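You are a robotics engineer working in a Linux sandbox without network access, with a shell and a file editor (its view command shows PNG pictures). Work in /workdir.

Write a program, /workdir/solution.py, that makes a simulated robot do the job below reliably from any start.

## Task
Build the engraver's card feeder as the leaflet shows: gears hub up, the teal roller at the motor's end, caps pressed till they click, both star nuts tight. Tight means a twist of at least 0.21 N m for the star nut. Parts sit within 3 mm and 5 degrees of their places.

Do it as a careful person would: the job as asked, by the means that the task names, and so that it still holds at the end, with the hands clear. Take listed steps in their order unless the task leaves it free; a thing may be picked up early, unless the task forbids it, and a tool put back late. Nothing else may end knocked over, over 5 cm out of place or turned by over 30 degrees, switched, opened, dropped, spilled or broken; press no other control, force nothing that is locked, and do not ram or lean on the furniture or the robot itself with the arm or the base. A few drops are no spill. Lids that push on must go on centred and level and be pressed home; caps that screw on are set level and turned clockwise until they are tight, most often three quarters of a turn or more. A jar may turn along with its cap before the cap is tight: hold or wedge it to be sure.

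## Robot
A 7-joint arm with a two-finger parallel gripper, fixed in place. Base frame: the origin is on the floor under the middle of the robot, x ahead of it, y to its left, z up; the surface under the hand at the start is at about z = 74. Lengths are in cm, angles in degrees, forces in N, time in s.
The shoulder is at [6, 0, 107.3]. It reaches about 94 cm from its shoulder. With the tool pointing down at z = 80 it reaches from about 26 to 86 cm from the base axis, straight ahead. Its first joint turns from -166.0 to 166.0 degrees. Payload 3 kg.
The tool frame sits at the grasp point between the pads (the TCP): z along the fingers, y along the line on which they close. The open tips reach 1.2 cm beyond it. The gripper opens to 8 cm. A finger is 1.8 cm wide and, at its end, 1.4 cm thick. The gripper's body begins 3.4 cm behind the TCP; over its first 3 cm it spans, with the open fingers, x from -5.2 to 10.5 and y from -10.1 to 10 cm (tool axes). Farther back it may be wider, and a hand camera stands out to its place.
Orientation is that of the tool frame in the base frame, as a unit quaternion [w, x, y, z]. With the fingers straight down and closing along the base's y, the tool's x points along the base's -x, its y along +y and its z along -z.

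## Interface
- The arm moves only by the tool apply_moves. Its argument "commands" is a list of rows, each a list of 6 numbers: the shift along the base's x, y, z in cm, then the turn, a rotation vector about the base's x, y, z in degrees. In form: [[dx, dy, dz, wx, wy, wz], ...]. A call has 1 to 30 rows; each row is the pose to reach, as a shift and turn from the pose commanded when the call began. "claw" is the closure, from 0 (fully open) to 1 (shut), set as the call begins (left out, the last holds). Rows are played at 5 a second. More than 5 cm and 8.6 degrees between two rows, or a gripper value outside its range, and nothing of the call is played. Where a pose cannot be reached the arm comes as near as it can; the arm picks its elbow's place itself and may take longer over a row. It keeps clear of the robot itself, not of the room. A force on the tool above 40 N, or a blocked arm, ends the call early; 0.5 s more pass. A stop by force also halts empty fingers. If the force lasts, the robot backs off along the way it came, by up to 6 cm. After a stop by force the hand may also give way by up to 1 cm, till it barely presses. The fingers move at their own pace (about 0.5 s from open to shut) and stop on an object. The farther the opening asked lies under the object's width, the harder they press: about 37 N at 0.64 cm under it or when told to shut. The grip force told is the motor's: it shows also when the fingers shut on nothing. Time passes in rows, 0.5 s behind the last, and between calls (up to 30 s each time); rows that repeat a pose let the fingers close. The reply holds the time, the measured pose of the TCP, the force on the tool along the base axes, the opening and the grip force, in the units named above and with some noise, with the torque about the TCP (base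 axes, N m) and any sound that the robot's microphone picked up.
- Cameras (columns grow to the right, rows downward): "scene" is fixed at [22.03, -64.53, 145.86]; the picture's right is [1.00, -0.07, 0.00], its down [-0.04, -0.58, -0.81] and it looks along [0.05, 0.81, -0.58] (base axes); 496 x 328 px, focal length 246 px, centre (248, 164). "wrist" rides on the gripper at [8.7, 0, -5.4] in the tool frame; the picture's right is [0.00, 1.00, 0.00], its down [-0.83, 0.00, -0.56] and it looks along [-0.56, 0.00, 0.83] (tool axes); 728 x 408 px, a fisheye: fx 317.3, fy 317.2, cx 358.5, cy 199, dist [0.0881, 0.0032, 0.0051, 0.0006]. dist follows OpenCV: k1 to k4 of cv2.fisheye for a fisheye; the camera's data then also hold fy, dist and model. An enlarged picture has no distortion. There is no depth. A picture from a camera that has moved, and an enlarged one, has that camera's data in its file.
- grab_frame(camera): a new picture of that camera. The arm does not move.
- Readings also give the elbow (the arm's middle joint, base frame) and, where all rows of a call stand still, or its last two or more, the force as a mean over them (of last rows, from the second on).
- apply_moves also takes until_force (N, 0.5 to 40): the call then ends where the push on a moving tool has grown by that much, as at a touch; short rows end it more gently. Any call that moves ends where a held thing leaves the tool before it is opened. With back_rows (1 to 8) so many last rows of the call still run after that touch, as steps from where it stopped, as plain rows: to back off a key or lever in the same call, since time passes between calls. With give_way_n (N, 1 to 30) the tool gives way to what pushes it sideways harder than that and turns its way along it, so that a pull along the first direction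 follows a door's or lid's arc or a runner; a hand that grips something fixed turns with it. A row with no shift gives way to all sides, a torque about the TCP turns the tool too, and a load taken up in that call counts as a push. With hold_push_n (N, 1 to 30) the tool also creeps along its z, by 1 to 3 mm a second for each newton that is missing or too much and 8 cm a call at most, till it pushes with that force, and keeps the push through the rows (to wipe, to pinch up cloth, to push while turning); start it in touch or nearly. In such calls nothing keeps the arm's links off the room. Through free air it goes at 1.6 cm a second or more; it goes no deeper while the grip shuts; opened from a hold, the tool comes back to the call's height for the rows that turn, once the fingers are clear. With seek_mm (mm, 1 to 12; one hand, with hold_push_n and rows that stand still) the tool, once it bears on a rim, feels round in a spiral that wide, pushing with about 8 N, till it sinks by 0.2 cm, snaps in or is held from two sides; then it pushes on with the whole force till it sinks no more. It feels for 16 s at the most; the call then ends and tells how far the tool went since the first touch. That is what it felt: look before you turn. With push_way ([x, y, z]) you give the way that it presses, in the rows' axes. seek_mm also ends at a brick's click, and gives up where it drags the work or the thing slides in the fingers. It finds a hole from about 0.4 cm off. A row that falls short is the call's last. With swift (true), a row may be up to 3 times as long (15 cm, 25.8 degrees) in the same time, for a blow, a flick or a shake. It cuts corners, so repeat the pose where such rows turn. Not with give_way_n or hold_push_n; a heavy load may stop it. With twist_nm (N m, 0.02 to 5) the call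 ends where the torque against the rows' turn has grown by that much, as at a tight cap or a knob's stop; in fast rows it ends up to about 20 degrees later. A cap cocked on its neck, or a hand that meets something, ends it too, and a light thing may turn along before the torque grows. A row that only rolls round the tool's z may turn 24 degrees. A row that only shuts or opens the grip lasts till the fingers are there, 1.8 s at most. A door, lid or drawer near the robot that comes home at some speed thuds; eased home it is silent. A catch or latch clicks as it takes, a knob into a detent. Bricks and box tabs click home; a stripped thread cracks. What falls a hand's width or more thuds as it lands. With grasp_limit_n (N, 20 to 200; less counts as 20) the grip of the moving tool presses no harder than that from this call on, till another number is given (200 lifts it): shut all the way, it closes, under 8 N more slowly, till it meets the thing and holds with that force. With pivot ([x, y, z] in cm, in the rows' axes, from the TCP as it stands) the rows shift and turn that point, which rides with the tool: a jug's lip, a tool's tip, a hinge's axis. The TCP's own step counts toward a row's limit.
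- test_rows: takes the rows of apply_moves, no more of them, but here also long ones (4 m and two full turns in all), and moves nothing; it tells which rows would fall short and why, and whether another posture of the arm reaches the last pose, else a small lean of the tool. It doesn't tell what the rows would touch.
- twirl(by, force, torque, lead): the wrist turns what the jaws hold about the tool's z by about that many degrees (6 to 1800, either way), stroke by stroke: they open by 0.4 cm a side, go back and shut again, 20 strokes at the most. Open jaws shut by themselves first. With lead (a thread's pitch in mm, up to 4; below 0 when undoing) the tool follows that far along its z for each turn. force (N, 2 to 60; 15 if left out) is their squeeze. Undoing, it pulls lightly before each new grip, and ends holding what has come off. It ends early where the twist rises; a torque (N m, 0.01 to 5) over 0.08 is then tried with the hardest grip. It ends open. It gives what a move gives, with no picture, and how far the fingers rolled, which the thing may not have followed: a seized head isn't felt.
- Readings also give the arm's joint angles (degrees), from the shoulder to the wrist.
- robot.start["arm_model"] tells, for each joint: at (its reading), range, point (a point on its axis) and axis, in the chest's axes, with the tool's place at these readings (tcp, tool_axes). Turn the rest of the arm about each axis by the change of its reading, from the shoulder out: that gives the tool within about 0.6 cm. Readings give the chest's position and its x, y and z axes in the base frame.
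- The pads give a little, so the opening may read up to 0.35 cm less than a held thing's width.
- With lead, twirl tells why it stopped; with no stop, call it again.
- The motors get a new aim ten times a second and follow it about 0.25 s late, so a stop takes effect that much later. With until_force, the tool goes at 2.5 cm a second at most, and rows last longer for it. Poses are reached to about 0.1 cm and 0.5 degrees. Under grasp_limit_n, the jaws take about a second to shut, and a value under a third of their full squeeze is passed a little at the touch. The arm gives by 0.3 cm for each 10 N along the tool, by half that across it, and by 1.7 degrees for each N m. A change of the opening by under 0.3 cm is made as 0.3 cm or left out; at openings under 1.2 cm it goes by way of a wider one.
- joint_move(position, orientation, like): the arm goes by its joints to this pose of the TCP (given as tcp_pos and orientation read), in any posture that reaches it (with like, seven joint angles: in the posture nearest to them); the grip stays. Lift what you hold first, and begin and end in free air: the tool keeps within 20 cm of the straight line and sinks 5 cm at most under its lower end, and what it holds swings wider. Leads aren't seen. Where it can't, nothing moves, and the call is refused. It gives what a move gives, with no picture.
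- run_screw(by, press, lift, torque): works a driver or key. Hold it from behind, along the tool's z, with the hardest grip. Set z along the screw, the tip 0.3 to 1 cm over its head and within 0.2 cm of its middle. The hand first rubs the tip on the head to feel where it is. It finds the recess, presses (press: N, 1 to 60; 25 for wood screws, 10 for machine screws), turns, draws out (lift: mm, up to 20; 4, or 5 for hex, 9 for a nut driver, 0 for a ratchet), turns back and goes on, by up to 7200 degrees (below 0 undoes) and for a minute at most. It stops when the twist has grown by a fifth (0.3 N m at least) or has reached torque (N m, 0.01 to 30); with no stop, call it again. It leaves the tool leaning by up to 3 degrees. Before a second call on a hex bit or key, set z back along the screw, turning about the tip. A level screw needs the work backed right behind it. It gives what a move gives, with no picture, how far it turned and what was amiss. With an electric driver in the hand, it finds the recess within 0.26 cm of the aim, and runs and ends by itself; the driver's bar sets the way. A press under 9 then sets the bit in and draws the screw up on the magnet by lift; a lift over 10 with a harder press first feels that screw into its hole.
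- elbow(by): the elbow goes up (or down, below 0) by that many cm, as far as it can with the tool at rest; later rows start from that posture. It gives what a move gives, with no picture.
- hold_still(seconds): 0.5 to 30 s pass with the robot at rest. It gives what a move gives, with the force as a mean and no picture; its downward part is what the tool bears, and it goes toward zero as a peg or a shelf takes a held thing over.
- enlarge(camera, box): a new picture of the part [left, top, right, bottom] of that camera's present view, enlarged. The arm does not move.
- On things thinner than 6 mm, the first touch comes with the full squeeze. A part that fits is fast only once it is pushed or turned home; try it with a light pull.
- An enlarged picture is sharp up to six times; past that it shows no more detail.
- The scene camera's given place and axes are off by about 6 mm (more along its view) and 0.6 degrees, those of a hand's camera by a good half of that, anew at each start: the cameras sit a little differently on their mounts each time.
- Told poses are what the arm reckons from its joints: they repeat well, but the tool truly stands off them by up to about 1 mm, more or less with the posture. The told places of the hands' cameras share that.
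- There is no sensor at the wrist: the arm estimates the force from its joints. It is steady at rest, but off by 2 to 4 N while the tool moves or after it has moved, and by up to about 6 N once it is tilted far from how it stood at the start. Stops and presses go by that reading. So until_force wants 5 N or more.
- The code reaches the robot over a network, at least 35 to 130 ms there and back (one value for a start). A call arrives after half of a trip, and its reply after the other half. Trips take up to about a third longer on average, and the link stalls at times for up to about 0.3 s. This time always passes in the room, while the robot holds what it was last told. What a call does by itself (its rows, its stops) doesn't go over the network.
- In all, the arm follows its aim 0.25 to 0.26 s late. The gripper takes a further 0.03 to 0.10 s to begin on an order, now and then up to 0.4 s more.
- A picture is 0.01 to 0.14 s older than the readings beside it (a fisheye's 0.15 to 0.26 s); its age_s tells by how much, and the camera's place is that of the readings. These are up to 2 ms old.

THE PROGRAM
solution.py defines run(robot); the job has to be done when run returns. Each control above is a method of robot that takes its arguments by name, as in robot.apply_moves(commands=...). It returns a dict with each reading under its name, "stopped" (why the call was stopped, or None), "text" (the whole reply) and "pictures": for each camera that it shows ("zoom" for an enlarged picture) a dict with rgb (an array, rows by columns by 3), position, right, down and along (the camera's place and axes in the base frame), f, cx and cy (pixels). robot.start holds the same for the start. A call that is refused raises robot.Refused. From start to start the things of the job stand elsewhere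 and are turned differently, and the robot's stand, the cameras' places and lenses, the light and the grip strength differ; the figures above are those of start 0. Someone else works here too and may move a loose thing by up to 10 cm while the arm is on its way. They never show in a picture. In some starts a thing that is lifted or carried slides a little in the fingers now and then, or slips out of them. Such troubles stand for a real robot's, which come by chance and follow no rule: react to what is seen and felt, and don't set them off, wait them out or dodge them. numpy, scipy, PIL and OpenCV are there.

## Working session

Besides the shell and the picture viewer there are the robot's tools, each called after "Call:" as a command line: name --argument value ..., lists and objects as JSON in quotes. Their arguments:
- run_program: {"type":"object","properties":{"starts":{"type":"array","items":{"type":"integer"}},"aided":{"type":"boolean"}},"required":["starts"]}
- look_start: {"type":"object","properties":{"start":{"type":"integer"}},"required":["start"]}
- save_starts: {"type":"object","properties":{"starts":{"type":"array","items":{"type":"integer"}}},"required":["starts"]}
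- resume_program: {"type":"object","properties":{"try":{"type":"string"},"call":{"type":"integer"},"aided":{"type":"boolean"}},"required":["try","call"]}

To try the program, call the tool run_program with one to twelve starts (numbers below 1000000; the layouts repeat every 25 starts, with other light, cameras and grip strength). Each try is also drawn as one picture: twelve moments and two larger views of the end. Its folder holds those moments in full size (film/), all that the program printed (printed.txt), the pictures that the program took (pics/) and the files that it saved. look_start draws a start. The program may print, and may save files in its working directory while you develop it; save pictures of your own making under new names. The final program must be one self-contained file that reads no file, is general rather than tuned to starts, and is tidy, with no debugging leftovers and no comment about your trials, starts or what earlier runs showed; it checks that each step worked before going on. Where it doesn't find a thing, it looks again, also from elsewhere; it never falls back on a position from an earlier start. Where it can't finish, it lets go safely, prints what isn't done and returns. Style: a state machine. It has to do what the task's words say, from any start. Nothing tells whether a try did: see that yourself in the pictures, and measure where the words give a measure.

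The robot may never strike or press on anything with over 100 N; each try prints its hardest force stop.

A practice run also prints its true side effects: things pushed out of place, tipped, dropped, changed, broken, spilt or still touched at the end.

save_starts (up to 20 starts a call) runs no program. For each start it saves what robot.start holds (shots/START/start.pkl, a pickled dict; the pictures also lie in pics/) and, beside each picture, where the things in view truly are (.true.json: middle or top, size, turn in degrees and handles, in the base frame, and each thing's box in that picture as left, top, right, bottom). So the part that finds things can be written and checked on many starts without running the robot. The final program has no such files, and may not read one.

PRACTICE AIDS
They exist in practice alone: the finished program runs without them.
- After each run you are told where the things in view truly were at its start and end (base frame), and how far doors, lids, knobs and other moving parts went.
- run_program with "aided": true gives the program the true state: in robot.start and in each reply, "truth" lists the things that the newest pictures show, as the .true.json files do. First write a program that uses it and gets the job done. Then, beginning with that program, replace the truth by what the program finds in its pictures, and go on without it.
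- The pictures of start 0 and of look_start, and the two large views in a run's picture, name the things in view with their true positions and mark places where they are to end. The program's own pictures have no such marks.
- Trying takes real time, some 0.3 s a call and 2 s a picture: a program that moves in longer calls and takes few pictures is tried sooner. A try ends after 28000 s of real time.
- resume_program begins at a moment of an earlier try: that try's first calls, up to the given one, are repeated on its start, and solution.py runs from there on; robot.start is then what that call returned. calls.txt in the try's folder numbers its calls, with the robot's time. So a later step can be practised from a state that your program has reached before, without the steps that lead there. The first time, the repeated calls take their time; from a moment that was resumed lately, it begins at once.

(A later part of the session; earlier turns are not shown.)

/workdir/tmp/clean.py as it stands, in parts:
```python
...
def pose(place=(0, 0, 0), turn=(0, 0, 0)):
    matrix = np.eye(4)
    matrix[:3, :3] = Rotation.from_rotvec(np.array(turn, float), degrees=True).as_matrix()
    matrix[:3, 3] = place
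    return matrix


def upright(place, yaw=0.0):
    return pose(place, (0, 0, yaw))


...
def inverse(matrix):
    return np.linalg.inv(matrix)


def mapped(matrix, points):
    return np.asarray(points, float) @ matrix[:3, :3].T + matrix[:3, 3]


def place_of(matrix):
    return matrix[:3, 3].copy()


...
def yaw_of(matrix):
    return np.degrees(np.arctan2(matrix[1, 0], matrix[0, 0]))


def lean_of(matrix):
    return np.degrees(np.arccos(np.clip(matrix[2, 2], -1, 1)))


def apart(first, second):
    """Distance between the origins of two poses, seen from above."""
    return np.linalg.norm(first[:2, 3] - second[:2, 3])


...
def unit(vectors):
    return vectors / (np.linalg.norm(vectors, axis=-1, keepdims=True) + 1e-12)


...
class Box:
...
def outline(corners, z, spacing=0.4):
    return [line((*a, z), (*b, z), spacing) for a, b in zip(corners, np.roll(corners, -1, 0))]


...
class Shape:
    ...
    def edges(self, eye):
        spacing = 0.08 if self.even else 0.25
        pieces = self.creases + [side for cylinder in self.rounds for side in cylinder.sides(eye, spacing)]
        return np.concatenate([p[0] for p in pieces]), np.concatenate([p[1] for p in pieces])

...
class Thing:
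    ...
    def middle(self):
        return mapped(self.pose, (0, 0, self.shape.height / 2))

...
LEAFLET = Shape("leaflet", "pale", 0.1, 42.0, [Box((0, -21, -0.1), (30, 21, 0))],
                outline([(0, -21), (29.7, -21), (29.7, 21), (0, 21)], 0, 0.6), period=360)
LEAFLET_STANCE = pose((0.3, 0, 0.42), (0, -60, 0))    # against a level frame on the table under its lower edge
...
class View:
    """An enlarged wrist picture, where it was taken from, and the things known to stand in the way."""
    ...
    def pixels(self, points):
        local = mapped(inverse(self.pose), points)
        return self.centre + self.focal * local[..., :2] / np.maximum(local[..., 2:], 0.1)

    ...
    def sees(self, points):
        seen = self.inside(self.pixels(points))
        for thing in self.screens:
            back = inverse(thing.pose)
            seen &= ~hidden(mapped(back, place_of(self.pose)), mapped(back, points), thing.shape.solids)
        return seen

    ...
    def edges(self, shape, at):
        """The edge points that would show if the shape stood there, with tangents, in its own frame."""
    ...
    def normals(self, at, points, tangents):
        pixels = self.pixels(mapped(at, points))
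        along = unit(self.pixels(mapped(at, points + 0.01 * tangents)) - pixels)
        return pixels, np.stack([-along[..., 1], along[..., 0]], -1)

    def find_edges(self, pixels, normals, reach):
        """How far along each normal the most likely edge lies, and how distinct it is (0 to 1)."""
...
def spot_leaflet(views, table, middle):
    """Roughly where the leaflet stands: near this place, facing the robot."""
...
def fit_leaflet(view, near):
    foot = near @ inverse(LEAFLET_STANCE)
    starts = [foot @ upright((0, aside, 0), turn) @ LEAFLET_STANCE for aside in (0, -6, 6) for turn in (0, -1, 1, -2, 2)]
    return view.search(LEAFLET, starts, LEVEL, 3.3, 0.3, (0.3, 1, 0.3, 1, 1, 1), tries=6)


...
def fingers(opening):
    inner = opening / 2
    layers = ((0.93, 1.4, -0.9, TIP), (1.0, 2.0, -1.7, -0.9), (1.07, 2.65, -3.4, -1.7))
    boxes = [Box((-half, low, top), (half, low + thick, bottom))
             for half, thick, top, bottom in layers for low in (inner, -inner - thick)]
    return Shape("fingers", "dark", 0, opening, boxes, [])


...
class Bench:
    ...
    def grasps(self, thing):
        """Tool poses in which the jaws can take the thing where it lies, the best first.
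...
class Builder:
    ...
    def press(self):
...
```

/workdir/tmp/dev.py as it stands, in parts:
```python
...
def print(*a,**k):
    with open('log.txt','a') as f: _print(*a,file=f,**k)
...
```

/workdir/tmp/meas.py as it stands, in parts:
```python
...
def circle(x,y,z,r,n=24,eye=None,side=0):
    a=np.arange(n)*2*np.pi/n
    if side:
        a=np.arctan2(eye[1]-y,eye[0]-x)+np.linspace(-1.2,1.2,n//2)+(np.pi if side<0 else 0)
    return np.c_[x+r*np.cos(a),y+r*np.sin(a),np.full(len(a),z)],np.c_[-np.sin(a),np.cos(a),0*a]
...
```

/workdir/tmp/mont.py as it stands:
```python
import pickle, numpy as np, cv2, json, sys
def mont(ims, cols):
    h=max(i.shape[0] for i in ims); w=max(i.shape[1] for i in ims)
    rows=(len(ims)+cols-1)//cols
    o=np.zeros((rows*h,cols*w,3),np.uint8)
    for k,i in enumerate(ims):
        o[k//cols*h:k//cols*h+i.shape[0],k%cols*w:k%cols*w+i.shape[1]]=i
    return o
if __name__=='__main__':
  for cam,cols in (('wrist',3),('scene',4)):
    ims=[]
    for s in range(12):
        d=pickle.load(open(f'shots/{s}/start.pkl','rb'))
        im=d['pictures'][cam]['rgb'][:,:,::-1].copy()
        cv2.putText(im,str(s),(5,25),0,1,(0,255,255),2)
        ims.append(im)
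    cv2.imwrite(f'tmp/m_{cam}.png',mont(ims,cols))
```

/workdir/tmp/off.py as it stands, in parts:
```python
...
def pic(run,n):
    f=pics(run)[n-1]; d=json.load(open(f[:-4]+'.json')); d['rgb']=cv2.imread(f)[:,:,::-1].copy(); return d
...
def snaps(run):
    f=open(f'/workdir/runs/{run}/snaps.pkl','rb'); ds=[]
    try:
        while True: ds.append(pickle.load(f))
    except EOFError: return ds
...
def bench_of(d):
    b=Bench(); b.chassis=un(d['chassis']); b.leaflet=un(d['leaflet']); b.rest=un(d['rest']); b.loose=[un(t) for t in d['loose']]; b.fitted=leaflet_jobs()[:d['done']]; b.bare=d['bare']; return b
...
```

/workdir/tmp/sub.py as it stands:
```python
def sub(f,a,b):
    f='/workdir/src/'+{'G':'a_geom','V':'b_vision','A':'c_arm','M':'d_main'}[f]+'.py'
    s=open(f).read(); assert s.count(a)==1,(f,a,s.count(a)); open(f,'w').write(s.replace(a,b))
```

Call:
run_program --starts '[15,17,18,20,21,23]'

```text
start 15: the program ran to its end; ended at 563 s after 347 calls; force stops 0; side effects: none; picture: runs/030_start15/film.png
truly, at the start (base frame, cm): feeder chassis middle [50.4, 38.5, 78.1], turned -150.0 degrees; feeder deck middle [36.4, 64.5, 75.7], turned -51.0 degrees; bearing bar middle [42.5, 69.4, 75.8], turned -51.0 degrees; drive gear middle [37.1, 47.8, 74.6], turned -132.0 degrees; drive roller middle [43.8, 13.3, 75.1], turned 132.0 degrees; cleaning roller middle [55.1, 25.3, 75.1], turned -86.0 degrees; drive gear middle [24.3, 51.2, 74.6], turned -176.0 degrees; drive roller middle [50.5, 6.8, 75.1], turned 166.0 degrees; pinch roller middle [63.1, 0.3, 75.1], turned -129.0 degrees; drive gear middle [21.9, 44.7, 74.6], turned -73.0 degrees; drive roller middle [70.7, -1.2, 75.1], turned -145.0 degrees; pinch roller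 middle [45.4, 22.1, 75.1], turned -98.0 degrees; idler gear middle [29.6, 47.8, 74.6], turned 15.0 degrees; idler gear middle [26.8, 63.8, 74.6], turned 37.0 degrees; spacer sleeve middle [61.7, 21.7, 75.2], turned -38.0 degrees; shaft cap middle [59.8, 25.8, 74.7], turned 49.0 degrees
truly, at the end (base frame, cm): feeder chassis middle [50.4, 38.5, 78.1], turned -150.0 degrees; feeder deck middle [36.4, 64.5, 75.7], turned -51.0 degrees; bearing bar middle [42.5, 69.4, 75.8], turned -51.0 degrees; drive gear middle [45.3, 36.4, 76.0], turned 18.0 degrees; drive roller middle [43.8, 13.3, 75.1], turned 132.0 degrees; cleaning roller middle [55.1, 25.3, 75.1], turned -86.0 degrees; drive gear middle [55.0, 41.9, 76.0], turned 154.0 degrees; drive roller middle [50.5, 6.8, 75.1], turned 166.0 degrees; drive gear middle [50.1, 39.1, 76.0], turned -97.0 degrees; drive roller middle [70.7, -1.2, 75.1], turned -145.0 degrees; pinch roller middle [45.4, 22.1, 75.1], turned -98.0 degrees; idler gear middle [52.5, 40.5, 76.0], turned -88.0 degrees; spacer sleeve middle [29.2, 33.8, 75.2], turned 37.0 degrees; idler gear middle [45.7, 42.0, 76.0], turned -2.0 degrees; spacer sleeve middle [61.7, 21.7, 75.2], turned -38.0 degrees; shaft cap middle [59.8, 25.8, 74.7], turned 49.0 degrees

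start 17: the program ran to its end; ended at 1739 s after 890 calls; force stops 0; side effects: none; picture: runs/030_start17/film.png
truly, at the start (base frame, cm): feeder chassis middle [50.5, 24.7, 78.1], turned 128.0 degrees; feeder deck middle [40.5, 53.5, 75.7], turned -56.0 degrees; bearing bar middle [47.0, 57.9, 75.8], turned -56.0 degrees; drive gear middle [33.3, 23.2, 74.6], turned -131.0 degrees; drive roller middle [44.2, 11.5, 75.1], turned 22.0 degrees; cleaning roller middle [65.3, 2.5, 75.1], turned -79.0 degrees; drive gear middle [28.8, 30.5, 74.6], turned -29.0 degrees; drive roller middle [55.8, -1.1, 75.1], turned -28.0 degrees; pinch roller middle [77.0, 4.9, 75.1], turned -76.0 degrees; drive gear middle [31.0, 53.2, 74.6], turned 97.0 degrees; drive roller middle [63.3, -4.6, 75.1], turned 156.0 degrees; pinch roller middle [59.6, 3.2, 75.1], turned -13.0 degrees; idler gear middle [36.5, 35.1, 74.6], turned -178.0 degrees; spacer sleeve middle [83.2, 9.9, 75.2], turned 131.0 degrees; idler gear middle [24.3, 48.7, 74.6], turned 114.0 degrees; shaft cap middle [64.2, 14.7, 74.7], turned -71.0 degrees
truly, at the end (base frame, cm): feeder chassis middle [50.4, 24.6, 78.1], turned 128.0 degrees; feeder deck middle [51.9, 25.8, 77.2], turned 128.0 degrees; bearing bar middle [50.9, 25.0, 80.3], turned -52.0 degrees; drive gear middle [54.4, 20.6, 76.0], turned -133.0 degrees; drive roller middle [54.4, 20.6, 78.6], turned 39.0 degrees; cleaning roller middle [56.4, 22.2, 78.6], turned -76.0 degrees; drive gear middle [50.9, 25.0, 76.0], turned -39.0 degrees; drive roller middle [47.5, 29.4, 78.6], turned -160.0 degrees; pinch roller middle [53.0, 26.6, 78.6], turned -73.0 degrees; drive gear middle [47.5, 29.4, 76.0], turned 95.0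 degrees; drive roller middle [50.9, 25.0, 78.6], turned -166.0 degrees; pinch roller middle [49.6, 31.0, 78.6], turned 67.0 degrees; spacer sleeve middle [45.4, 32.1, 78.7], turned -145.0 degrees; shaft cap middle [56.5, 22.2, 80.5], turned -28.0 degrees; shaft cap middle [49.5, 31.0, 80.5], turned 119.0 degrees; shaft cap middle [53.0, 26.6, 80.5], turned -78.0 degrees

start 18: the program ran to its end; ended at 1118 s after 487 calls; force stops 0; side effects: none; picture: runs/030_start18/film.png
truly, at the start (base frame, cm): feeder chassis middle [30.9, 48.7, 78.1], turned -116.0 degrees; feeder deck middle [9.9, 68.6, 75.7], turned -32.0 degrees; bearing bar middle [14.1, 75.2, 75.8], turned -32.0 degrees; drive gear middle [25.5, 62.3, 74.6], turned -132.0 degrees; drive roller middle [23.6, 33.7, 75.1], turned -15.0 degrees; cleaning roller middle [60.7, 40.2, 75.1], turned -15.0 degrees; drive gear middle [11.1, 57.8, 74.6], turned 12.0 degrees; drive roller middle [46.3, 27.2, 75.1], turned 67.0 degrees; pinch roller middle [50.8, 31.8, 75.1], turned -88.0 degrees; drive gear middle [4.6, 53.4, 74.6], turned 47.0 degrees; drive roller middle [63.1, 22.6, 75.1], turned 153.0 degrees; pinch roller middle [44.9, 38.3, 75.1], turned 37.0 degrees; idler gear middle [15.3, 51.4, 74.6], turned 149.0 degrees; spacer sleeve middle [29.2, 31.3, 75.2], turned -108.0 degrees; idler gear middle [4.3, 59.8, 74.6], turned -144.0 degrees; spacer sleeve middle [37.5, 61.7, 75.2], turned 58.0 degrees
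truly, at the end (base frame, cm): feeder chassis middle [30.9, 48.7, 78.1], turned -116.0 degrees; feeder deck middle [29.2, 49.5, 77.2], turned -116.0 degrees; bearing bar middle [14.1, 75.2, 75.8], turned -32.0 degrees; drive gear middle [32.8, 54.1, 76.0], turned 52.0 degrees; drive roller middle [32.8, 54.0, 78.6], turned -1.0 degrees; cleaning roller middle [60.7, 40.2, 75.1], turned -15.0 degrees; drive gear middle [27.9, 44.0, 76.0], turned 47.0 degrees; drive roller middle [30.3, 49.0, 78.6], turned 51.0 degrees; pinch roller middle [50.8, 31.8, 75.1], turned -88.0 degrees; drive gear middle [30.3, 49.0, 76.0], turned 31.0 degrees; drive roller middle [27.9, 44.0, 78.6], turned -154.0 degrees; pinch roller middle [44.9, 38.3, 75.1], turned 37.0 degrees; spacer sleeve middle [34.3, 57.1, 78.7], turned -113.0 degrees; spacer sleeve middle [37.5, 61.7, 75.2], turned 58.0 degrees; shaft cap middle [47.5, 51.1, 74.7], turned -50.0 degrees; shaft cap middle [54.1, 49.1, 74.7], turned -83.0 degrees

start 20: the program ran to its end; ended at 1034 s after 511 calls; force stops 0; side effects: none; picture: runs/030_start20/film.png
truly, at the start (base frame, cm): feeder chassis middle [42.0, 52.6, 78.1], turned 70.0 degrees; feeder deck middle [25.4, 72.0, 75.7], turned -39.0 degrees; bearing bar middle [30.3, 78.1, 75.8], turned -39.0 degrees; drive gear middle [29.9, 59.0, 74.6], turned -5.0 degrees; drive roller middle [44.3, 27.7, 75.1], turned -58.0 degrees; cleaning roller middle [57.1, 35.9, 75.1], turned -150.0 degrees; drive gear middle [16.4, 58.5, 74.6], turned 41.0 degrees; drive roller middle [56.6, 25.6, 75.1], turned 86.0 degrees; pinch roller middle [66.1, 21.7, 75.1], turned -117.0 degrees; drive gear middle [20.2, 64.2, 74.6], turned -21.0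 degrees; drive roller middle [58.7, 19.6, 75.1], turned -35.0 degrees; pinch roller middle [55.2, 40.9, 75.1], turned -165.0 degrees; idler gear middle [23.3, 47.5, 74.6], turned 23.0 degrees; spacer sleeve middle [51.6, 32.4, 75.2], turned -117.0 degrees; idler gear middle [25.3, 54.3, 74.6], turned 93.0 degrees; spacer sleeve middle [84.4, 20.2, 75.2], turned -92.0 degrees
truly, at the end (base frame, cm): feeder chassis middle [42.0, 52.6, 78.1], turned 70.0 degrees; feeder deck middle [43.8, 51.9, 77.2], turned 70.0 degrees; bearing bar middle [30.3, 78.1, 75.8], turned -39.0 degrees; cleaning roller middle [57.1, 35.9, 75.1], turned -150.0 degrees; pinch roller middle [66.1, 21.7, 75.1], turned -117.0 degrees; star nut middle [72.1, 35.9, 74.8], turned 113.0 degrees

start 21: the program ran to its end; ended at 1679 s after 863 calls; force stops 0; side effects: none; picture: runs/030_start21/film.png
truly, at the start (base frame, cm): feeder chassis middle [37.9, 33.8, 78.1], turned 168.0 degrees; feeder deck middle [21.6, 65.6, 75.7], turned -29.0 degrees; bearing bar middle [25.3, 72.4, 75.8], turned -29.0 degrees; drive gear middle [25.6, 50.1, 74.6], turned -54.0 degrees; drive roller middle [57.4, 22.0, 75.1], turned 152.0 degrees; cleaning roller middle [61.4, 36.4, 75.1], turned -21.0 degrees; drive gear middle [16.3, 46.6, 74.6], turned -55.0 degrees; drive roller middle [46.8, 18.8, 75.1], turned -39.0 degrees; pinch roller middle [52.5, 16.3, 75.1], turned 68.0 degrees; drive gear middle [13.9, 56.9, 74.6], turned -33.0 degrees; drive roller middle [55.4, 10.5, 75.1], turned -87.0 degrees; pinch roller middle [56.9, 29.6, 75.1], turned -62.0 degrees; idler gear middle [21.4, 43.8, 74.6], turned -5.0 degrees; spacer sleeve middle [37.4, 57.6, 75.2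], turned -84.0 degrees; idler gear middle [11.5, 43.1, 74.6], turned -79.0 degrees; spacer sleeve middle [75.7, 37.7, 75.2], turned -75.0 degrees
truly, at the end (base frame, cm): feeder chassis middle [37.7, 33.6, 78.1], turned 169.0 degrees; feeder deck middle [38.1, 35.5, 77.2], turned 169.0 degrees; bearing bar middle [37.9, 34.3, 80.3], turned -11.0 degrees; drive gear middle [43.3, 33.3, 76.0], turned -45.0 degrees; drive roller middle [32.4, 35.3, 78.6], turned -91.0 degrees; cleaning roller middle [43.8, 35.8, 78.6], turned 43.0 degrees; drive gear middle [37.9, 34.3, 76.0], turned -59.0 degrees; drive roller middle [43.3, 33.2, 78.6], turned 11.0 degrees; pinch roller middle [32.8, 37.9, 78.6], turned -15.0 degrees; drive gear middle [32.4, 35.4, 76.0], turned -34.0 degrees; drive roller middle [37.9, 34.2, 78.6], turned -48.0 degrees; pinch roller middle [38.4, 36.8, 78.6], turned -49.0 degrees; spacer sleeve middle [46.7, 32.6, 78.7], turned -29.0 degrees; spacer sleeve middle [29.0, 36.0, 78.7], turned -137.0 degrees; shaft cap middle [38.3, 36.8, 80.5], turned 104.0 degrees; shaft cap middle [32.8, 37.9, 80.5], turned 35.0 degrees

start 23: the program ran to its end; ended at 1545 s after 786 calls; force stops 0; side effects: none; picture: runs/030_start23/film.png
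truly, at the start (base frame, cm): feeder chassis middle [50.6, 48.2, 78.1], turned -47.0 degrees; feeder deck middle [31.5, 65.1, 75.7], turned -48.0 degrees; bearing bar middle [37.3, 70.3, 75.8], turned -48.0 degrees; drive gear middle [36.7, 44.8, 74.6], turned 24.0 degrees; drive roller middle [63.0, 28.3, 75.1], turned -134.0 degrees; cleaning roller middle [50.4, 18.9, 75.1], turned -10.0 degrees; drive gear middle [24.2, 56.5, 74.6], turned -61.0 degrees; drive roller middle [57.8, 15.8, 75.1], turned 23.0 degrees; pinch roller middle [65.3, 14.3, 75.1], turned 150.0 degrees; drive gear middle [11.6, 52.5, 74.6], turned -70.0 degrees; drive roller middle [59.5, 7.9, 75.1], turned -152.0 degrees; pinch roller middle [58.3, 34.1, 75.1], turned 100.0 degrees; idler gear middle [30.8, 37.9, 74.6], turned -40.0 degrees; spacer sleeve middle [46.7, 31.8, 75.2], turned 5.0 degrees; idler gear middle [19.4, 46.8, 74.6], turned -148.0 degrees; spacer sleeve middle [82.0, 11.5, 75.2], turned -136.0 degrees
truly, at the end (base frame, cm): feeder chassis middle [50.5, 48.2, 78.1], turned -47.0 degrees; feeder deck middle [49.1, 46.9, 77.2], turned -47.0 degrees; bearing bar middle [50.0, 47.8, 80.3], turned -47.0 degrees; drive roller middle [46.2, 51.9, 78.6], turned -119.0 degrees; cleaning roller middle [44.3, 50.1, 78.6], turned -27.0 degrees; drive roller middle [53.8, 43.7, 78.6], turned 50.0 degrees; pinch roller middle [48.1, 46.0, 78.6], turned 149.0 degrees; drive roller middle [50.1, 47.8, 78.6], turned -168.0 degrees; pinch roller middle [52.0, 41.9, 78.6], turned -169.0 degrees; spacer sleeve middle [43.9, 54.3, 78.7], turned 42.0 degrees; spacer sleeve middle [56.1, 41.1, 78.7], turned 31.0 degrees; shaft cap middle [44.3, 50.1, 80.5], turned 35.0 degrees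; shaft cap middle [48.1, 46.0, 80.5], turned -57.0 degrees; shaft cap middle [51.9, 41.9, 80.5], turned -92.0 degrees; star nut middle [43.9, 54.3, 81.5], turned -164.0 degrees; star nut middle [56.2, 41.2, 81.5], turned 174.0 degrees
```

```bash
cd /workdir; cat > tmp/sum.sh <<'E'
#!/bin/bash
for d in $(ls -dv /workdir/runs/$1_start*); do echo "== $(basename $d) $(grep -o "hardest press[^}]*" $d/log.txt | tail -1)"; grep -h '^##\|^Giving' $d/log.txt | grep -v "^## tipped\|missing {} extra {}" | sed -E 's/(CHO SEARCH@[0-9]+ ){3,}/CHO SEARCH... /g; s/CHO LOC GRA CAR ALI THR REL CHE/fit/; s/CHO LOC GRA CAR/take/g; s/(SET_DOWN@[0-9]+) SEARCH@[0-9]+/\1/g' | cut -c4-330; done
E
tmp/sum.sh 030
```

```text
== 030_start15 
1 drive gear c75: CHO LOC SEARCH@51 fit
3 drive gear c147: take SET_DOWN@102 take SET_DOWN@119 fit
4 idler gear c183: CHO LOC SEARCH@157 fit
ing up: no idler gear is to be found where the hand can take it.
END done 4 calls 347 real 1015 grip 24.5 take SEARCH@191 CHO SEARCH... CHO SEARCH@347
== 030_start17 
2 drive gear c98: CHO LOC SEARCH@74 fit
5 idler gear c364: CHO LOC SEARCH@148 CHO LOC CHO SEARCH@155 take SET_DOWN@190 take SET_DOWN@206 CHO LOC CHO SEARCH@218 take SET_DOWN@253 take SET_DOWN@269 take SET_DOWN@285 take SET_DOWN@303 take SET_DOWN@319 take SET_DOWN@336 fit
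8 drive roller c441: CHO LOC SEARCH@416 fit
11 spacer sleeve c517: CHO LOC SEARCH@493 fit
13 red roller c571: CHO LOC SEARCH@548 fit
14 red roller c606: take SET_DOWN@578 fit
16 cap c679: CHO LOC SEARCH@645 fit PRE CHE
17 cap c724: take SET_DOWN@686 fit PRE CHE
18 bearing bar c752: fit PRE CHE
20 star nut c889: CHO LOC SEARCH@807 take SET_DOWN@818 take SET_DOWN@833 take ALI THR SCR CHE TIG CHE TIG CHE
END done 20 calls 890 real 4573 grip 38.8 CHO
== 030_start18 
2 drive gear c102: CHO LOC SEARCH@78 fit
5 idler gear c176: CHO LOC SEARCH@152 fit
8 drive roller c252: CHO LOC SEARCH@226 fit
10 spacer sleeve c295: CHO LOC GRA fit
ing up: no spacer sleeve is to be found where the hand can take it.
END done 10 calls 487 real 4108 grip 25.9 CHO SEARCH@295 CHO LOC GRA CHO SEARCH@326 CHO LOC GRA CHO SEARCH@357 CHO LOC GRA CHO SEARCH@389 CHO LOC GRA CHO SEARCH@422 CHO LOC GRA CHO SEARCH@454 CHO LOC GRA CHO SEARCH@486
== 030_start20 
survey missing {} extra {'spacer sleeve': 2} leaflet 0.83 low [('spacer sleeve', 0.75), ('spacer sleeve', 0.73)]
2 drive gear c100: CHO LOC SEARCH@76 fit
5 idler gear c208: CHO LOC SEARCH@150 take SET_DOWN@161 take SET_DOWN@178 fit
8 drive roller c284: CHO LOC SEARCH@260 fit
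ing up: no spacer sleeve is to be found where the hand can take it.
END done 10 calls 511 real 2117 grip 29.6 CHO LOC SEARCH@336 CHO LOC GRA CHO LOC LOC CHO SEARCH@347 CHO SEARCH@373 CHO LOC CHO LOC CHO SEARCH... CHO LOC CHO SEARCH@486 CHO SEARCH@511
== 030_start21 
2 drive gear c97: CHO LOC SEARCH@73 fit
5 idler gear c171: CHO LOC SEARCH@147 fit
8 drive roller c249: CHO LOC SEARCH@223 fit
11 spacer sleeve c360: CHO LOC SEARCH@301 take SET_DOWN@314 take SET_DOWN@329 fit
13 red roller c415: CHO LOC SEARCH@391 fit
14 red roller c466: take SEARCH@423 take SET_DOWN@435 fit
16 cap c537: CHO LOC SEARCH@505 fit PRE CHE
17 cap c703: take SET_DOWN@544 CHO LOC GRA LOC GRA CAR SET_DOWN@569 take SET_DOWN@586 take SET_DOWN@605 CHO LOC GRA LOC GRA LOC GRA LOC GRA CAR SET_DOWN@647 take SET_DOWN@664 fit PRE CHE
20 star nut c862: CHO LOC SEARCH@779 take SET_DOWN@790 take SET_DOWN@807 take ALI THR SCR CHE TIG CHE TIG CHE
END done 20 calls 863 real 4430 grip 40.1 CHO
== 030_start23 
2 drive gear c93: CHO LOC SEARCH@69 fit
5 idler gear c167: CHO LOC SEARCH@143 fit
8 drive roller c255: CHO LOC SEARCH@217 take SEARCH@231 fit
11 spacer sleeve c411: CHO LOC SEARCH@307 CHO LOC CHO SEARCH@314 CHO LOC CHO SEARCH@344 take SET_DOWN@380 fit
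13 red roller c465: CHO LOC SEARCH@442 fit
14 red roller c500: take SET_DOWN@472 fit
16 cap c571: CHO LOC SEARCH@539 fit PRE CHE
17 cap c631: take SET_DOWN@578 take SET_DOWN@595 fit PRE CHE
20 star nut c785: CHO LOC SEARCH@707 take SET_DOWN@717 take SET_DOWN@732 take ALI THR SCR CHE TIG CHE TIG CHE
END done 20 calls 786 real 4254 grip 24.9 CHO
```

```bash
cd /workdir; awk '/^CHOOSE spacer sleeve at the motor/,/^SEARCH  c326/' runs/030_start18/log.txt | grep -v apply | grep -v "small $" | cut -c1-160 | head -12; cd tmp; cat > t11.py <<'E'
from off import *
for run in ('030_start18','029_start18'):
  for d in snaps(run):
    if d['state']=='GRASP' and d['part'][0]=='spacer sleeve' and d['call']<330:
        b=bench_of(d); t=min(b.loose,key=lambda t:apart(t.pose,d['part'][1]))
        print(run,d['call'],np.round(t.middle(),2),'chassis',np.round(mapped(inverse(b.chassis.pose),place_of(t.pose)),2),'leaflet',np.round(mapped(LEAFLET_STANCE@inverse(b.leaflet.pose),place_of(t.pose)),2),len(b.grasps(t)),d['n'])
E
python3 t11.py
```

```text
CHOOSE spacer sleeve at the motor's end c272
LOCATE  c272
   v60 small spacer  0.95
GRASP  c275
CHOOSE spacer sleeve at the motor's end c275
LOCATE  c275
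   v61 small spacer  0.85
GRASP  c278
CARRY  c282
ALIGN  c283
   v62 fit chassis 0.90 [30.84 48.70 74.00] yaw -116.4 lean 0.1 moved [-0.021 -0.011  0.005][ 0.01 -0.11  0.01]
   v63 held spacer sleeve 0.93 [34.24 57.11 83.75] yaw 89.0 lean 0.1 local [-0.026  0.031  2.343] exp [-0.012  0.007  2.206]
030_start18 275 [37.4  61.75 75.13] chassis [-14.62   0.06  -0.08] leaflet [-2.39  4.74 -0.14] 0 60
030_start18 278 [29.14 31.26 75.11] chassis [16.36  6.22 -0.11] leaflet [-32.81  -3.76  -0.27] 24 61
030_start18 326 [37.43 61.77 75.13] chassis [-14.64   0.1   -0.04] leaflet [-2.36  4.72 -0.14] 0 77
029_start18 302 [37.46 61.72 75.12] chassis [-14.61   0.16  -0.08] leaflet [-3.31  5.01  0.16] 14 65
```

View /workdir/runs/030_start18/film.png

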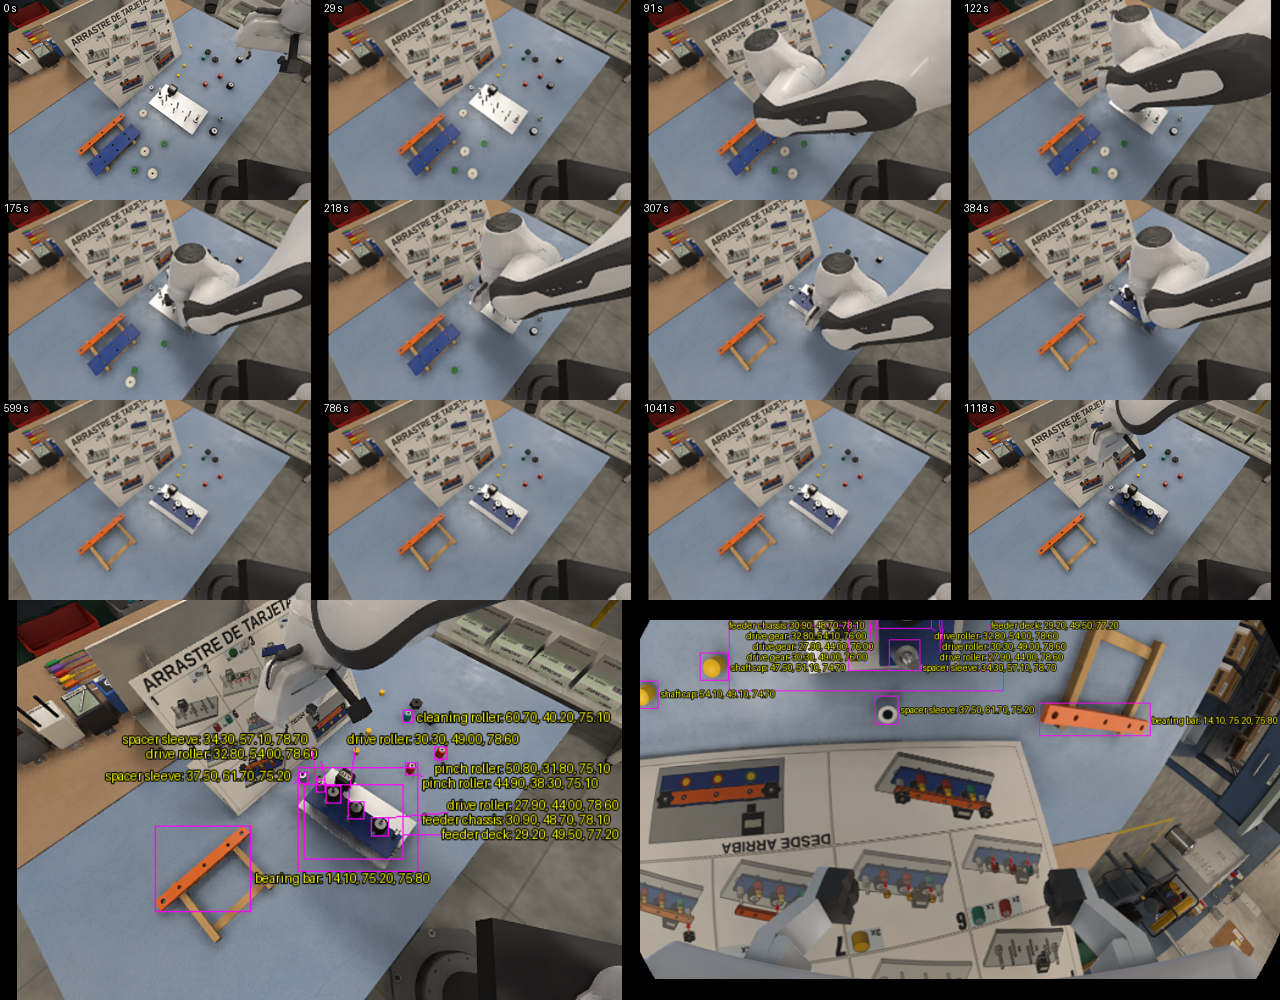

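```bash
cd /workdir && awk '/^CHOOSE idler gear at the far/,/^SEARCH  c2[0-9][0-9]/' runs/030_start15/log.txt | grep -v "small $" | cut -c1-170 | sed -n 9,17p; awk '/^## tipped 11/,/^SEARCH  c373/' runs/030_start20/log.txt | grep -v "small $\|apply\|plate" | cut -c1-170 | head -24; cat > tmp/m1.py <<'E'
import sys,glob,cv2,numpy as np
ims=[]
for a in sys.argv[2:]:
    run,n=a.split(':'); f=sorted(glob.glob(f'/workdir/runs/{run}/ov_{int(n):03d}_*.jpg')) or [sorted(glob.glob(f'/workdir/runs/{run}/pics/*zoom*.png'))[int(n)-1]]
    ims.append(cv2.resize(cv2.imread(f[-1]),(int(sys.argv[1]),)*2,interpolation=cv2.INTER_AREA))
c=min(len(ims),max(2,1500//int(sys.argv[1])))
while len(ims)%c: ims.append(ims[0]*0)
cv2.imwrite('/workdir/tmp/a.png',np.vstack([np.hstack(ims[i:i+c]) for i in range(0,len(ims),c)]))
E
ls runs/030_start15/ov_03[5-9]* runs/030_start15/ov_04[0-9]* | xargs -n1 basename | tr '\n' ' '
```

```text
  c190 t325 apply 2 {} -> [26.77, 63.85, 78.38] F[-1.6, -1.9, -0.5] w2.2 g24.0 q3 -1 q7 -9  
CARRY  c190
  c191 t330 apply 17 {} -> [47.07, 39.22, 83.53] F[-1.0, -0.2, -0.5] w0.0 g19.0 q3 -14 q7 -2 stopped in row 17: the held thing left the tool; the commanded pose is 
SEARCH  c191
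  c192 t330 apply 1 {} -> [47.06, 39.2, 84.94] F[-1.0, -1.2, 0.2] w0.0 g18.9 q3 -15 q7 -1  
  c193 t332 apply 4 {'claw': 0.0} -> [42.53, 34.93, 98.31] F[0.2, -0.4, -0.5] w7.99 g0.0 q3 -16 q7 -1  
CHOOSE idler gear at the far end c195
SEARCH  c195
  c196 t337 apply 4 {} -> [42.56, 34.93, 108.02] F[-0.6, -1.0, 0.1] w7.99 g0.1 q3 -15 q7 0  
## tipped 11 spacer sleeve at [19.  53.  80.2] c336
SEARCH  c336
   v69 small spacer  0.85 TIPPED 90
CHOOSE spacer sleeve at the far end c340
LOCATE  c340
   v70 small spacer  0.76 TIPPED 91
GRASP  c344
CHOOSE spacer sleeve at the far end c344
LOCATE  c344
   v71 small spacer  0.90 TIPPED 90
LOCATE  c347
CHOOSE spacer sleeve at the far end c347
SEARCH  c347
  c361 t642 joint 0 {'position': [33.18, 41.95, 117.96], 'orientation': [0.001, -0.478, 0.878, -0.002], 'like': [57.060225523485144, -13.5, 0.0, 115.0, 0.0, 78.5, -0.1238
   v74 small spacer  0.65 TIPPED 92
   v76 small cap 1.00, cap 1.00, cap 1.00, red rol 0.99
   v77 small cap 1.00, cap 1.00, cap 1.00, red rol 0.99, spacer  0.91 TIPPED 87
CHOOSE spacer sleeve at the far end c373
SEARCH  c373
ov_035_pin.jpg ov_036_small.jpg ov_037_plate.jpg ov_037_small.jpg ov_038_small.jpg ov_039_fit.jpg ov_040_held.jpg ov_041_pin.jpg ov_042_small.jpg ov_043_small.jpg ov_044_small.jpg ov_045_small.jpg ov_046_small.jpg ov_047_small.jpg ov_048_small.jpg ov_049_small.jpg 
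```

```bash
cd /workdir && python3 tmp/m1.py 480 030_start15:43 030_start20:69 030_start20:70 030_start20:71 030_start18:13 029_start18:13
```

```text
(no output)
```

View /workdir/tmp/a.png

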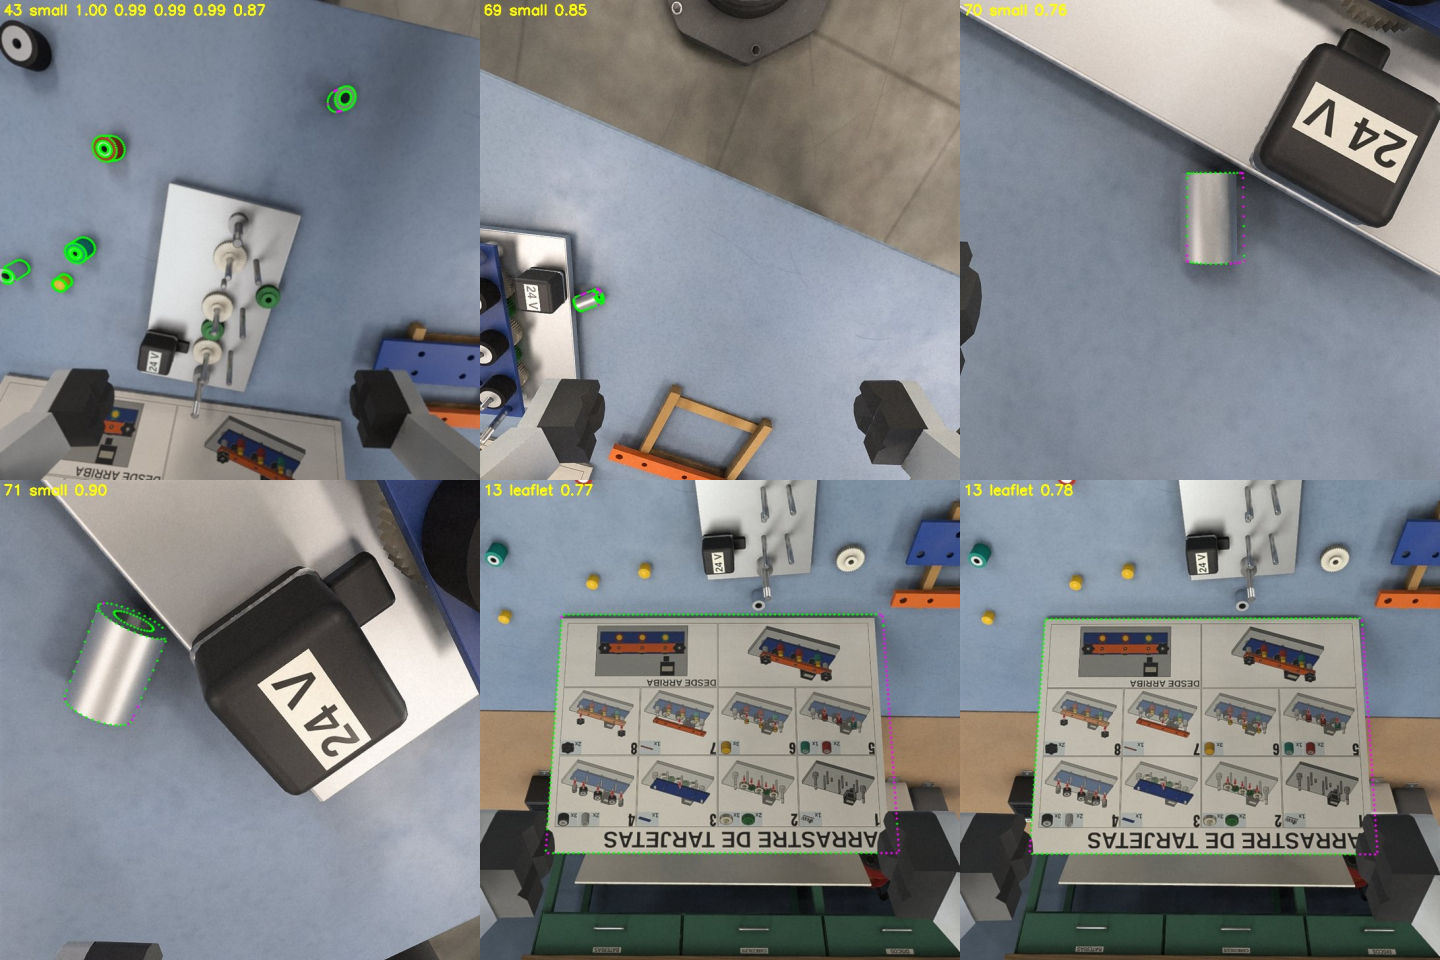

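```bash
cd /workdir; cd tmp; cat > t12.py <<'E'
from off import *
def lines(v):
    x,y,yaw,z,sl,w,h=v; P=upright((x,y,74+z),yaw)@pose(turn=(0,-sl,0))
    c=np.array([(0,-w/2),(h,-w/2),(h,w/2),(0,w/2)]); out=[];tan=[]
    for a,b in zip(c,np.roll(c,-1,0)):
        s=np.linspace(.04,.96,40)[:,None]; out.append(np.c_[a+s*(b-a),np.zeros(40)]); tan.append(np.tile(np.r_[unit(b-a),0],(40,1)))
    return P,np.concatenate(out),np.concatenate(tan)
ims=[]
for run in sys.argv[1:]:
    d=[d for d in snaps(run) if d['state']=='CHOOSE'][0]; b=bench_of(d)
    V=[View(pic(run,n),d['err']) for n in range(1,18)]
    for v in V: v.screens=[Thing(fingers(8.0),v.told@inverse(d['mount'])),b.chassis]
    L=b.leaflet.pose; p=np.array([L[0,3],L[1,3],yaw_of(L),L[2,3]-74,lean_of(L),41.5,29.7]); p0=p.copy()
    for win in (16,16,12,8,6,4,3,3):
        P,pts,tan=lines(p); obs=[]
        for v in V:
            s=np.flatnonzero(v.sees(mapped(P,pts)))
            if len(s)<5: continue
            px,nm=v.normals(P,pts[s],tan[s]); off,w=v.find_edges(px,nm,win); obs.append((v,s,px+off[:,None]*nm,nm,w))
        def res(q):
            P,pts,_=lines(q); W=mapped(P,pts)
            return np.concatenate([((v.pixels(W[s])-t)*nm).sum(1)*w for v,s,t,nm,w in obs])
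        r=least_squares(res,p,loss='cauchy',f_scale=win/4); p=r.x
    W=np.concatenate([o[4] for o in obs]); I=np.concatenate([o[1] for o in obs])//40
    print(run,'z,slope,w,h',np.round(p[3:],2),'old',np.round(p0[3:5],2),'shift',np.round(mapped(inverse(upright((p[0],p[1],0),p[2])),(p0[0],p0[1],0))[:2],2),'inl',[round(float(np.mean((W>.5)[I==k]&(abs(r.fun)<1)[I==k])),2) for k in range(4)])
    P,pts,tan=lines(p); v=max(V[13:],key=lambda v:v.sees(mapped(P,pts)).sum()); im=v.rgb[:,:,::-1].copy()
    for q in v.pixels(mapped(P,pts)): cv2.circle(im,(int(q[0]),int(q[1])),2,(0,0,255),-1)
    ims.append(im)
cv2.imwrite('a.png',np.hstack(ims[:2]))
E
python3 t12.py 030_start18 030_start20 029_start18 030_start15 030_start17 030_start21 030_start23 027_start26 027_start27 027_start29 027_start34 027_start36
```

```text
030_start18 z,slope,w,h [-0.07 59.88 41.44 29.56] old [ 0.47 59.76] shift [-1.38  0.23] inl [0.92, 0.65, 0.99, 0.93]
030_start20 z,slope,w,h [ 0.72 59.91 41.83 29.22] old [ 0.18 60.06] shift [-0.32  0.47] inl [0.87, 0.62, 0.96, 0.81]
029_start18 z,slope,w,h [ 0.29 59.97 41.26 29.36] old [ 0.16 59.78] shift [-0.12 -0.09] inl [0.97, 0.64, 1.0, 1.0]
030_start15 z,slope,w,h [ 0.48 59.91 42.08 29.41] old [ 0.31 59.87] shift [-0.65  0.16] inl [1.0, 0.6, 0.98, 0.87]
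030_start17 z,slope,w,h [ 0.48 60.12 40.98 29.35] old [ 0.57 60.09] shift [-0.12  0.29] inl [1.0, 0.64, 0.91, 0.94]
030_start21 z,slope,w,h [ 0.5  60.09 42.08 29.39] old [ 0.52 60.28] shift [-0.13 -0.42] inl [1.0, 0.6, 1.0, 0.97]
030_start23 z,slope,w,h [ 0.53 59.94 41.19 30.03] old [ 0.48 60.39] shift [-0.02 -0.39] inl [1.0, 1.0, 0.95, 1.0]
027_start26 z,slope,w,h [ 0.38 60.05 42.09 29.42] old [ 0.22 60.02] shift [-0.32  0.47] inl [1.0, 0.6, 0.99, 1.0]
027_start27 z,slope,w,h [ 0.44 60.2  41.05 30.07] old [ 0.18 60.71] shift [0.8  0.34] inl [0.94, 1.0, 0.97, 1.0]
027_start29 z,slope,w,h [ 0.15 60.29 42.23 30.24] old [ 0.52 59.56] shift [-0.4   0.06] inl [0.99, 1.0, 0.86, 0.81]
027_start34 z,slope,w,h [ 0.46 59.99 42.05 30.1 ] old [ 0.49 60.29] shift [0.05 0.12] inl [1.0, 0.92, 1.0, 0.96]
027_start36 z,slope,w,h [ 0.51 59.97 41.03 30.04] old [ 0.56 59.95] shift [ 0.   -0.53] inl [1.0, 1.0, 0.89, 1.0]
```

View /workdir/tmp/a.png

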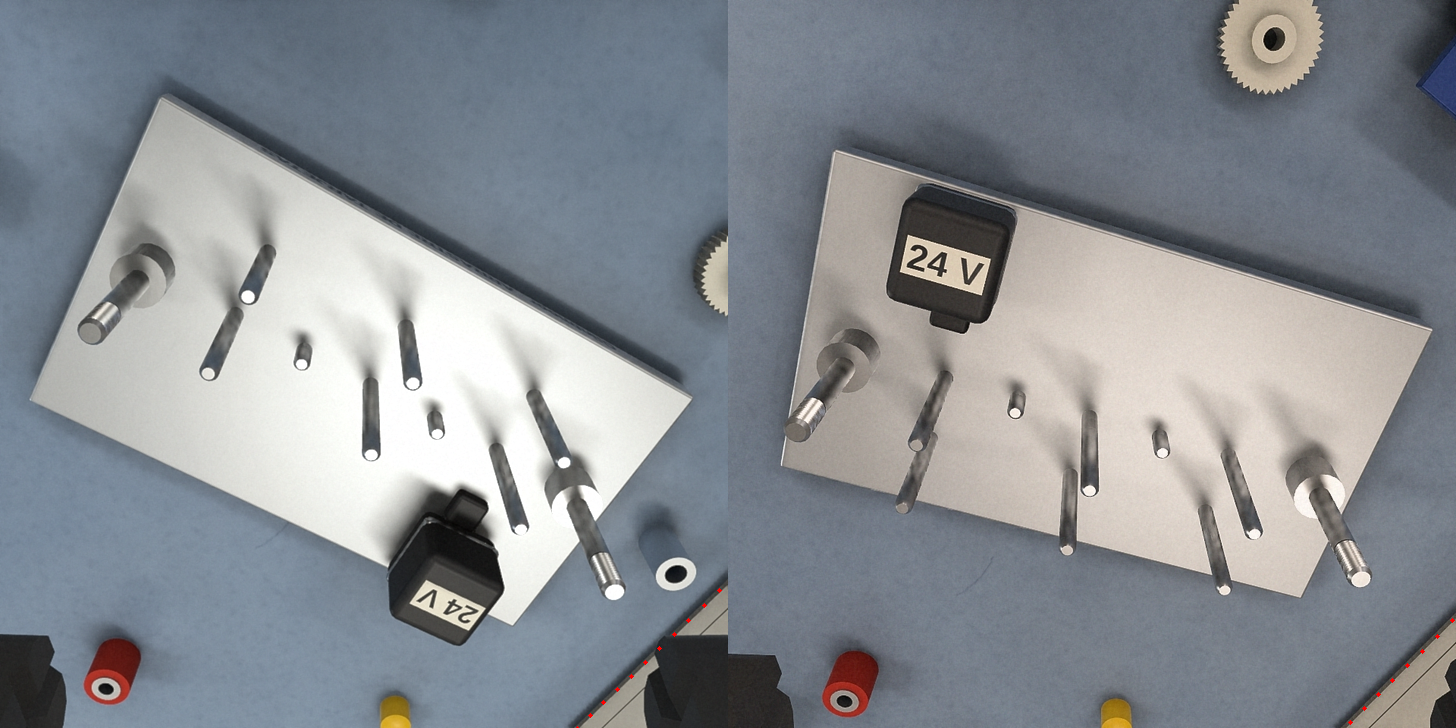

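```bash
cd /workdir/tmp; cat > e3.py <<'E'
from sub import sub
sub('G','''0.1, 42.0, [Box((0, -21, -0.1), (30, 21, 0))],
                outline([(0, -21), (29.7, -21), (29.7, 21), (0, 21)], 0, 0.6), period=360)
LEAFLET_STANCE = pose((0.3, 0, 0.42), (0, -60, 0))''','''0.1, 41.0, [Box((0, -21, -0.1), (30.2, 21, 0))],
                outline([(0, -20.5), (30.05, -20.5), (30.05, 20.5), (0, 20.5)], 0, 0.6), period=360)
LEAFLET_STANCE = pose((0.3, 0, 0.48), (0, -60, 0))''')
E
python3 e3.py; cat > t13.py <<'E'
from off import *
for run in sys.argv[1:]:
    d=[d for d in snaps(run) if d['state']=='CHOOSE'][0]; b=bench_of(d)
    V=[View(pic(run,n)) for n in range(1,14)]
    for v in V: v.screens=[Thing(fingers(8.0),v.told@inverse(d['mount']))]
    spot=spot_leaflet(V[:12:2],d['table'],place_of(b.chassis.pose)); v=V[12]; v.screens.append(b.chassis)
    f0=fit_leaflet(v,spot.pose); old=v.pose; v.pose=v.told@d['err']; f1=v.pose@inverse(old)@f0.pose; f=fit_leaflet(v,spot.pose)
    def foot(P): return np.round(mapped(inverse(P),place_of(b.chassis.pose))[1:]/(1,.866),2)
    print(run,round(f0.score,2),round(f.score,2),'old',foot(b.leaflet.pose),'raw',foot(f0.pose),'moved',foot(f1),'refit',foot(f.pose),round(f.pose[2,3]-74,2),round(lean_of(f.pose),1))
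E
python3 t13.py 029_start18 030_start18 029_start15 030_start15 029_start17 030_start17 026_start31 027_start31 026_start34 027_start34 026_start39 027_start39 026_start57 027_start57 030_start20 030_start21 030_start23 027_start26 027_start27 027_start29
```

```text
029_start18 0.69 0.98 old [ 3.99 18.09] raw [ 4.21 17.18] moved [ 4.21 16.43] refit [ 4.73 18.13] 0.31 60.0
030_start18 0.68 0.96 old [ 3.63 16.94] raw [ 4.22 17.12] moved [ 4.23 16.37] refit [ 3.74 18.05] 0.31 60.0
029_start15 0.79 0.95 old [ 2.07 13.72] raw [ 2.43 14.08] moved [ 2.36 13.95] refit [ 2.72 14.41] 0.51 60.1
030_start15 0.77 0.96 old [ 2.08 13.84] raw [ 2.44 14.17] moved [ 2.36 14.04] refit [ 2.74 14.5 ] 0.49 60.2
029_start17 0.94 0.98 old [ 2.52 15.86] raw [ 3.05 15.81] moved [ 2.47 16.13] refit [ 3.43 15.98] 0.45 60.1
030_start17 0.92 0.97 old [ 2.43 15.93] raw [ 2.95 15.69] moved [ 2.37 15.97] refit [ 3.38 15.96] 0.47 60.1Traceback (most recent call last):
  File "/workdir/tmp/t13.py", line 6, in <module>
    spot=spot_leaflet(V[:12:2],d['table'],place_of(b.chassis.pose)); v=V[12]; v.screens.append(b.chassis)
                               ~^^^^^^^^^
KeyError: 'table'
```

```bash
cd /workdir/tmp; sed -i "s/d\['table'\]/d.get('table',TABLE_RGB)/" t13.py; cat >> t13.py <<'E'
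    if '18' in run:
        print(np.round(place_of(f.pose),2),yaw_of(f.pose),np.round(f.pose[2,:3],3),np.round(place_of(b.chassis.pose),2))
        im=v.rgb[:,:,::-1].copy()
        for q in v.pixels(mapped(f.pose,v.edges(LEAFLET,f.pose)[0])): im[int(round(q[1])),int(round(q[0]))]=(0,0,255)
        ims=globals().get('ims',[])+[cv2.resize(im[185:265,100:640],None,fx=2.6,fy=2.6)]; cv2.imwrite('a.png',np.vstack(ims))
E
python3 t13.py 029_start18 030_start18  027_start31  027_start34  027_start39  027_start57 030_start20 030_start21 030_start23 027_start26 027_start27 027_start29
```

```text
029_start18 0.69 0.98 old [ 3.99 18.09] raw [ 4.21 17.18] moved [ 4.21 16.43] refit [ 4.73 18.13] 0.31 60.0
[44.35 61.89 74.31] 59.146222081778596 [ 0.866 -0.001  0.499] [30.87 48.65 74.  ]
030_start18 0.68 0.96 old [ 3.63 16.94] raw [ 4.22 17.12] moved [ 4.23 16.37] refit [ 3.74 18.05] 0.31 60.0
[43.5  62.35 74.31] 58.99822390152105 [ 0.866 -0.     0.5  ] [30.9  48.67 74.02]
027_start31 0.91 0.97 old [-12.28  25.63] raw [-10.81  25.16] moved [-10.78  25.34] refit [-11.77  25.34] 0.48 60.1
027_start34 0.84 0.92 old [-6.51 13.78] raw [-5.83 13.53] moved [-6.08 13.45] refit [-6.42 14.01] 0.5 60.1
027_start39 0.94 0.96 old [-3.53 22.9 ] raw [-2.93 23.21] moved [-3.07 22.57] refit [-3.08 22.58] 0.54 60.3
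027_start57 0.77 0.96 old [-6.39 14.61] raw [-4.86 13.59] moved [-4.93 13.84] refit [-6.16 15.23] 0.42 60.2
030_start20 0.97 0.97 old [ 7.91 18.41] raw [ 8.16 18.72] moved [ 8.61 18.98] refit [ 8.61 18.98] 0.45 60.1
030_start21 0.99 0.98 old [-0.52 24.62] raw [-1.27 24.4 ] moved [-1.35 24.69] refit [-1.35 24.7 ] 0.5 60.3
030_start23 0.95 0.95 old [-1.93  9.85] raw [-2.    9.63] moved [-2.53  9.79] refit [-2.53  9.77] 0.49 60.1
027_start26 0.71 0.95 old [ 3.72 18.79] raw [ 4.89 17.96] moved [ 5.08 17.22] refit [ 3.68 18.96] 0.46 60.1
027_start27 0.78 0.97 old [-1.23 24.54] raw [-0.79 23.33] moved [-0.33 22.35] refit [ 0.   23.48] 0.47 60.3
027_start29 0.96 0.96 old [ 4.53 19.77] raw [ 4.07 20.01] moved [ 4.29 20.25] refit [ 4.23 20.28] 0.45 60.1
```

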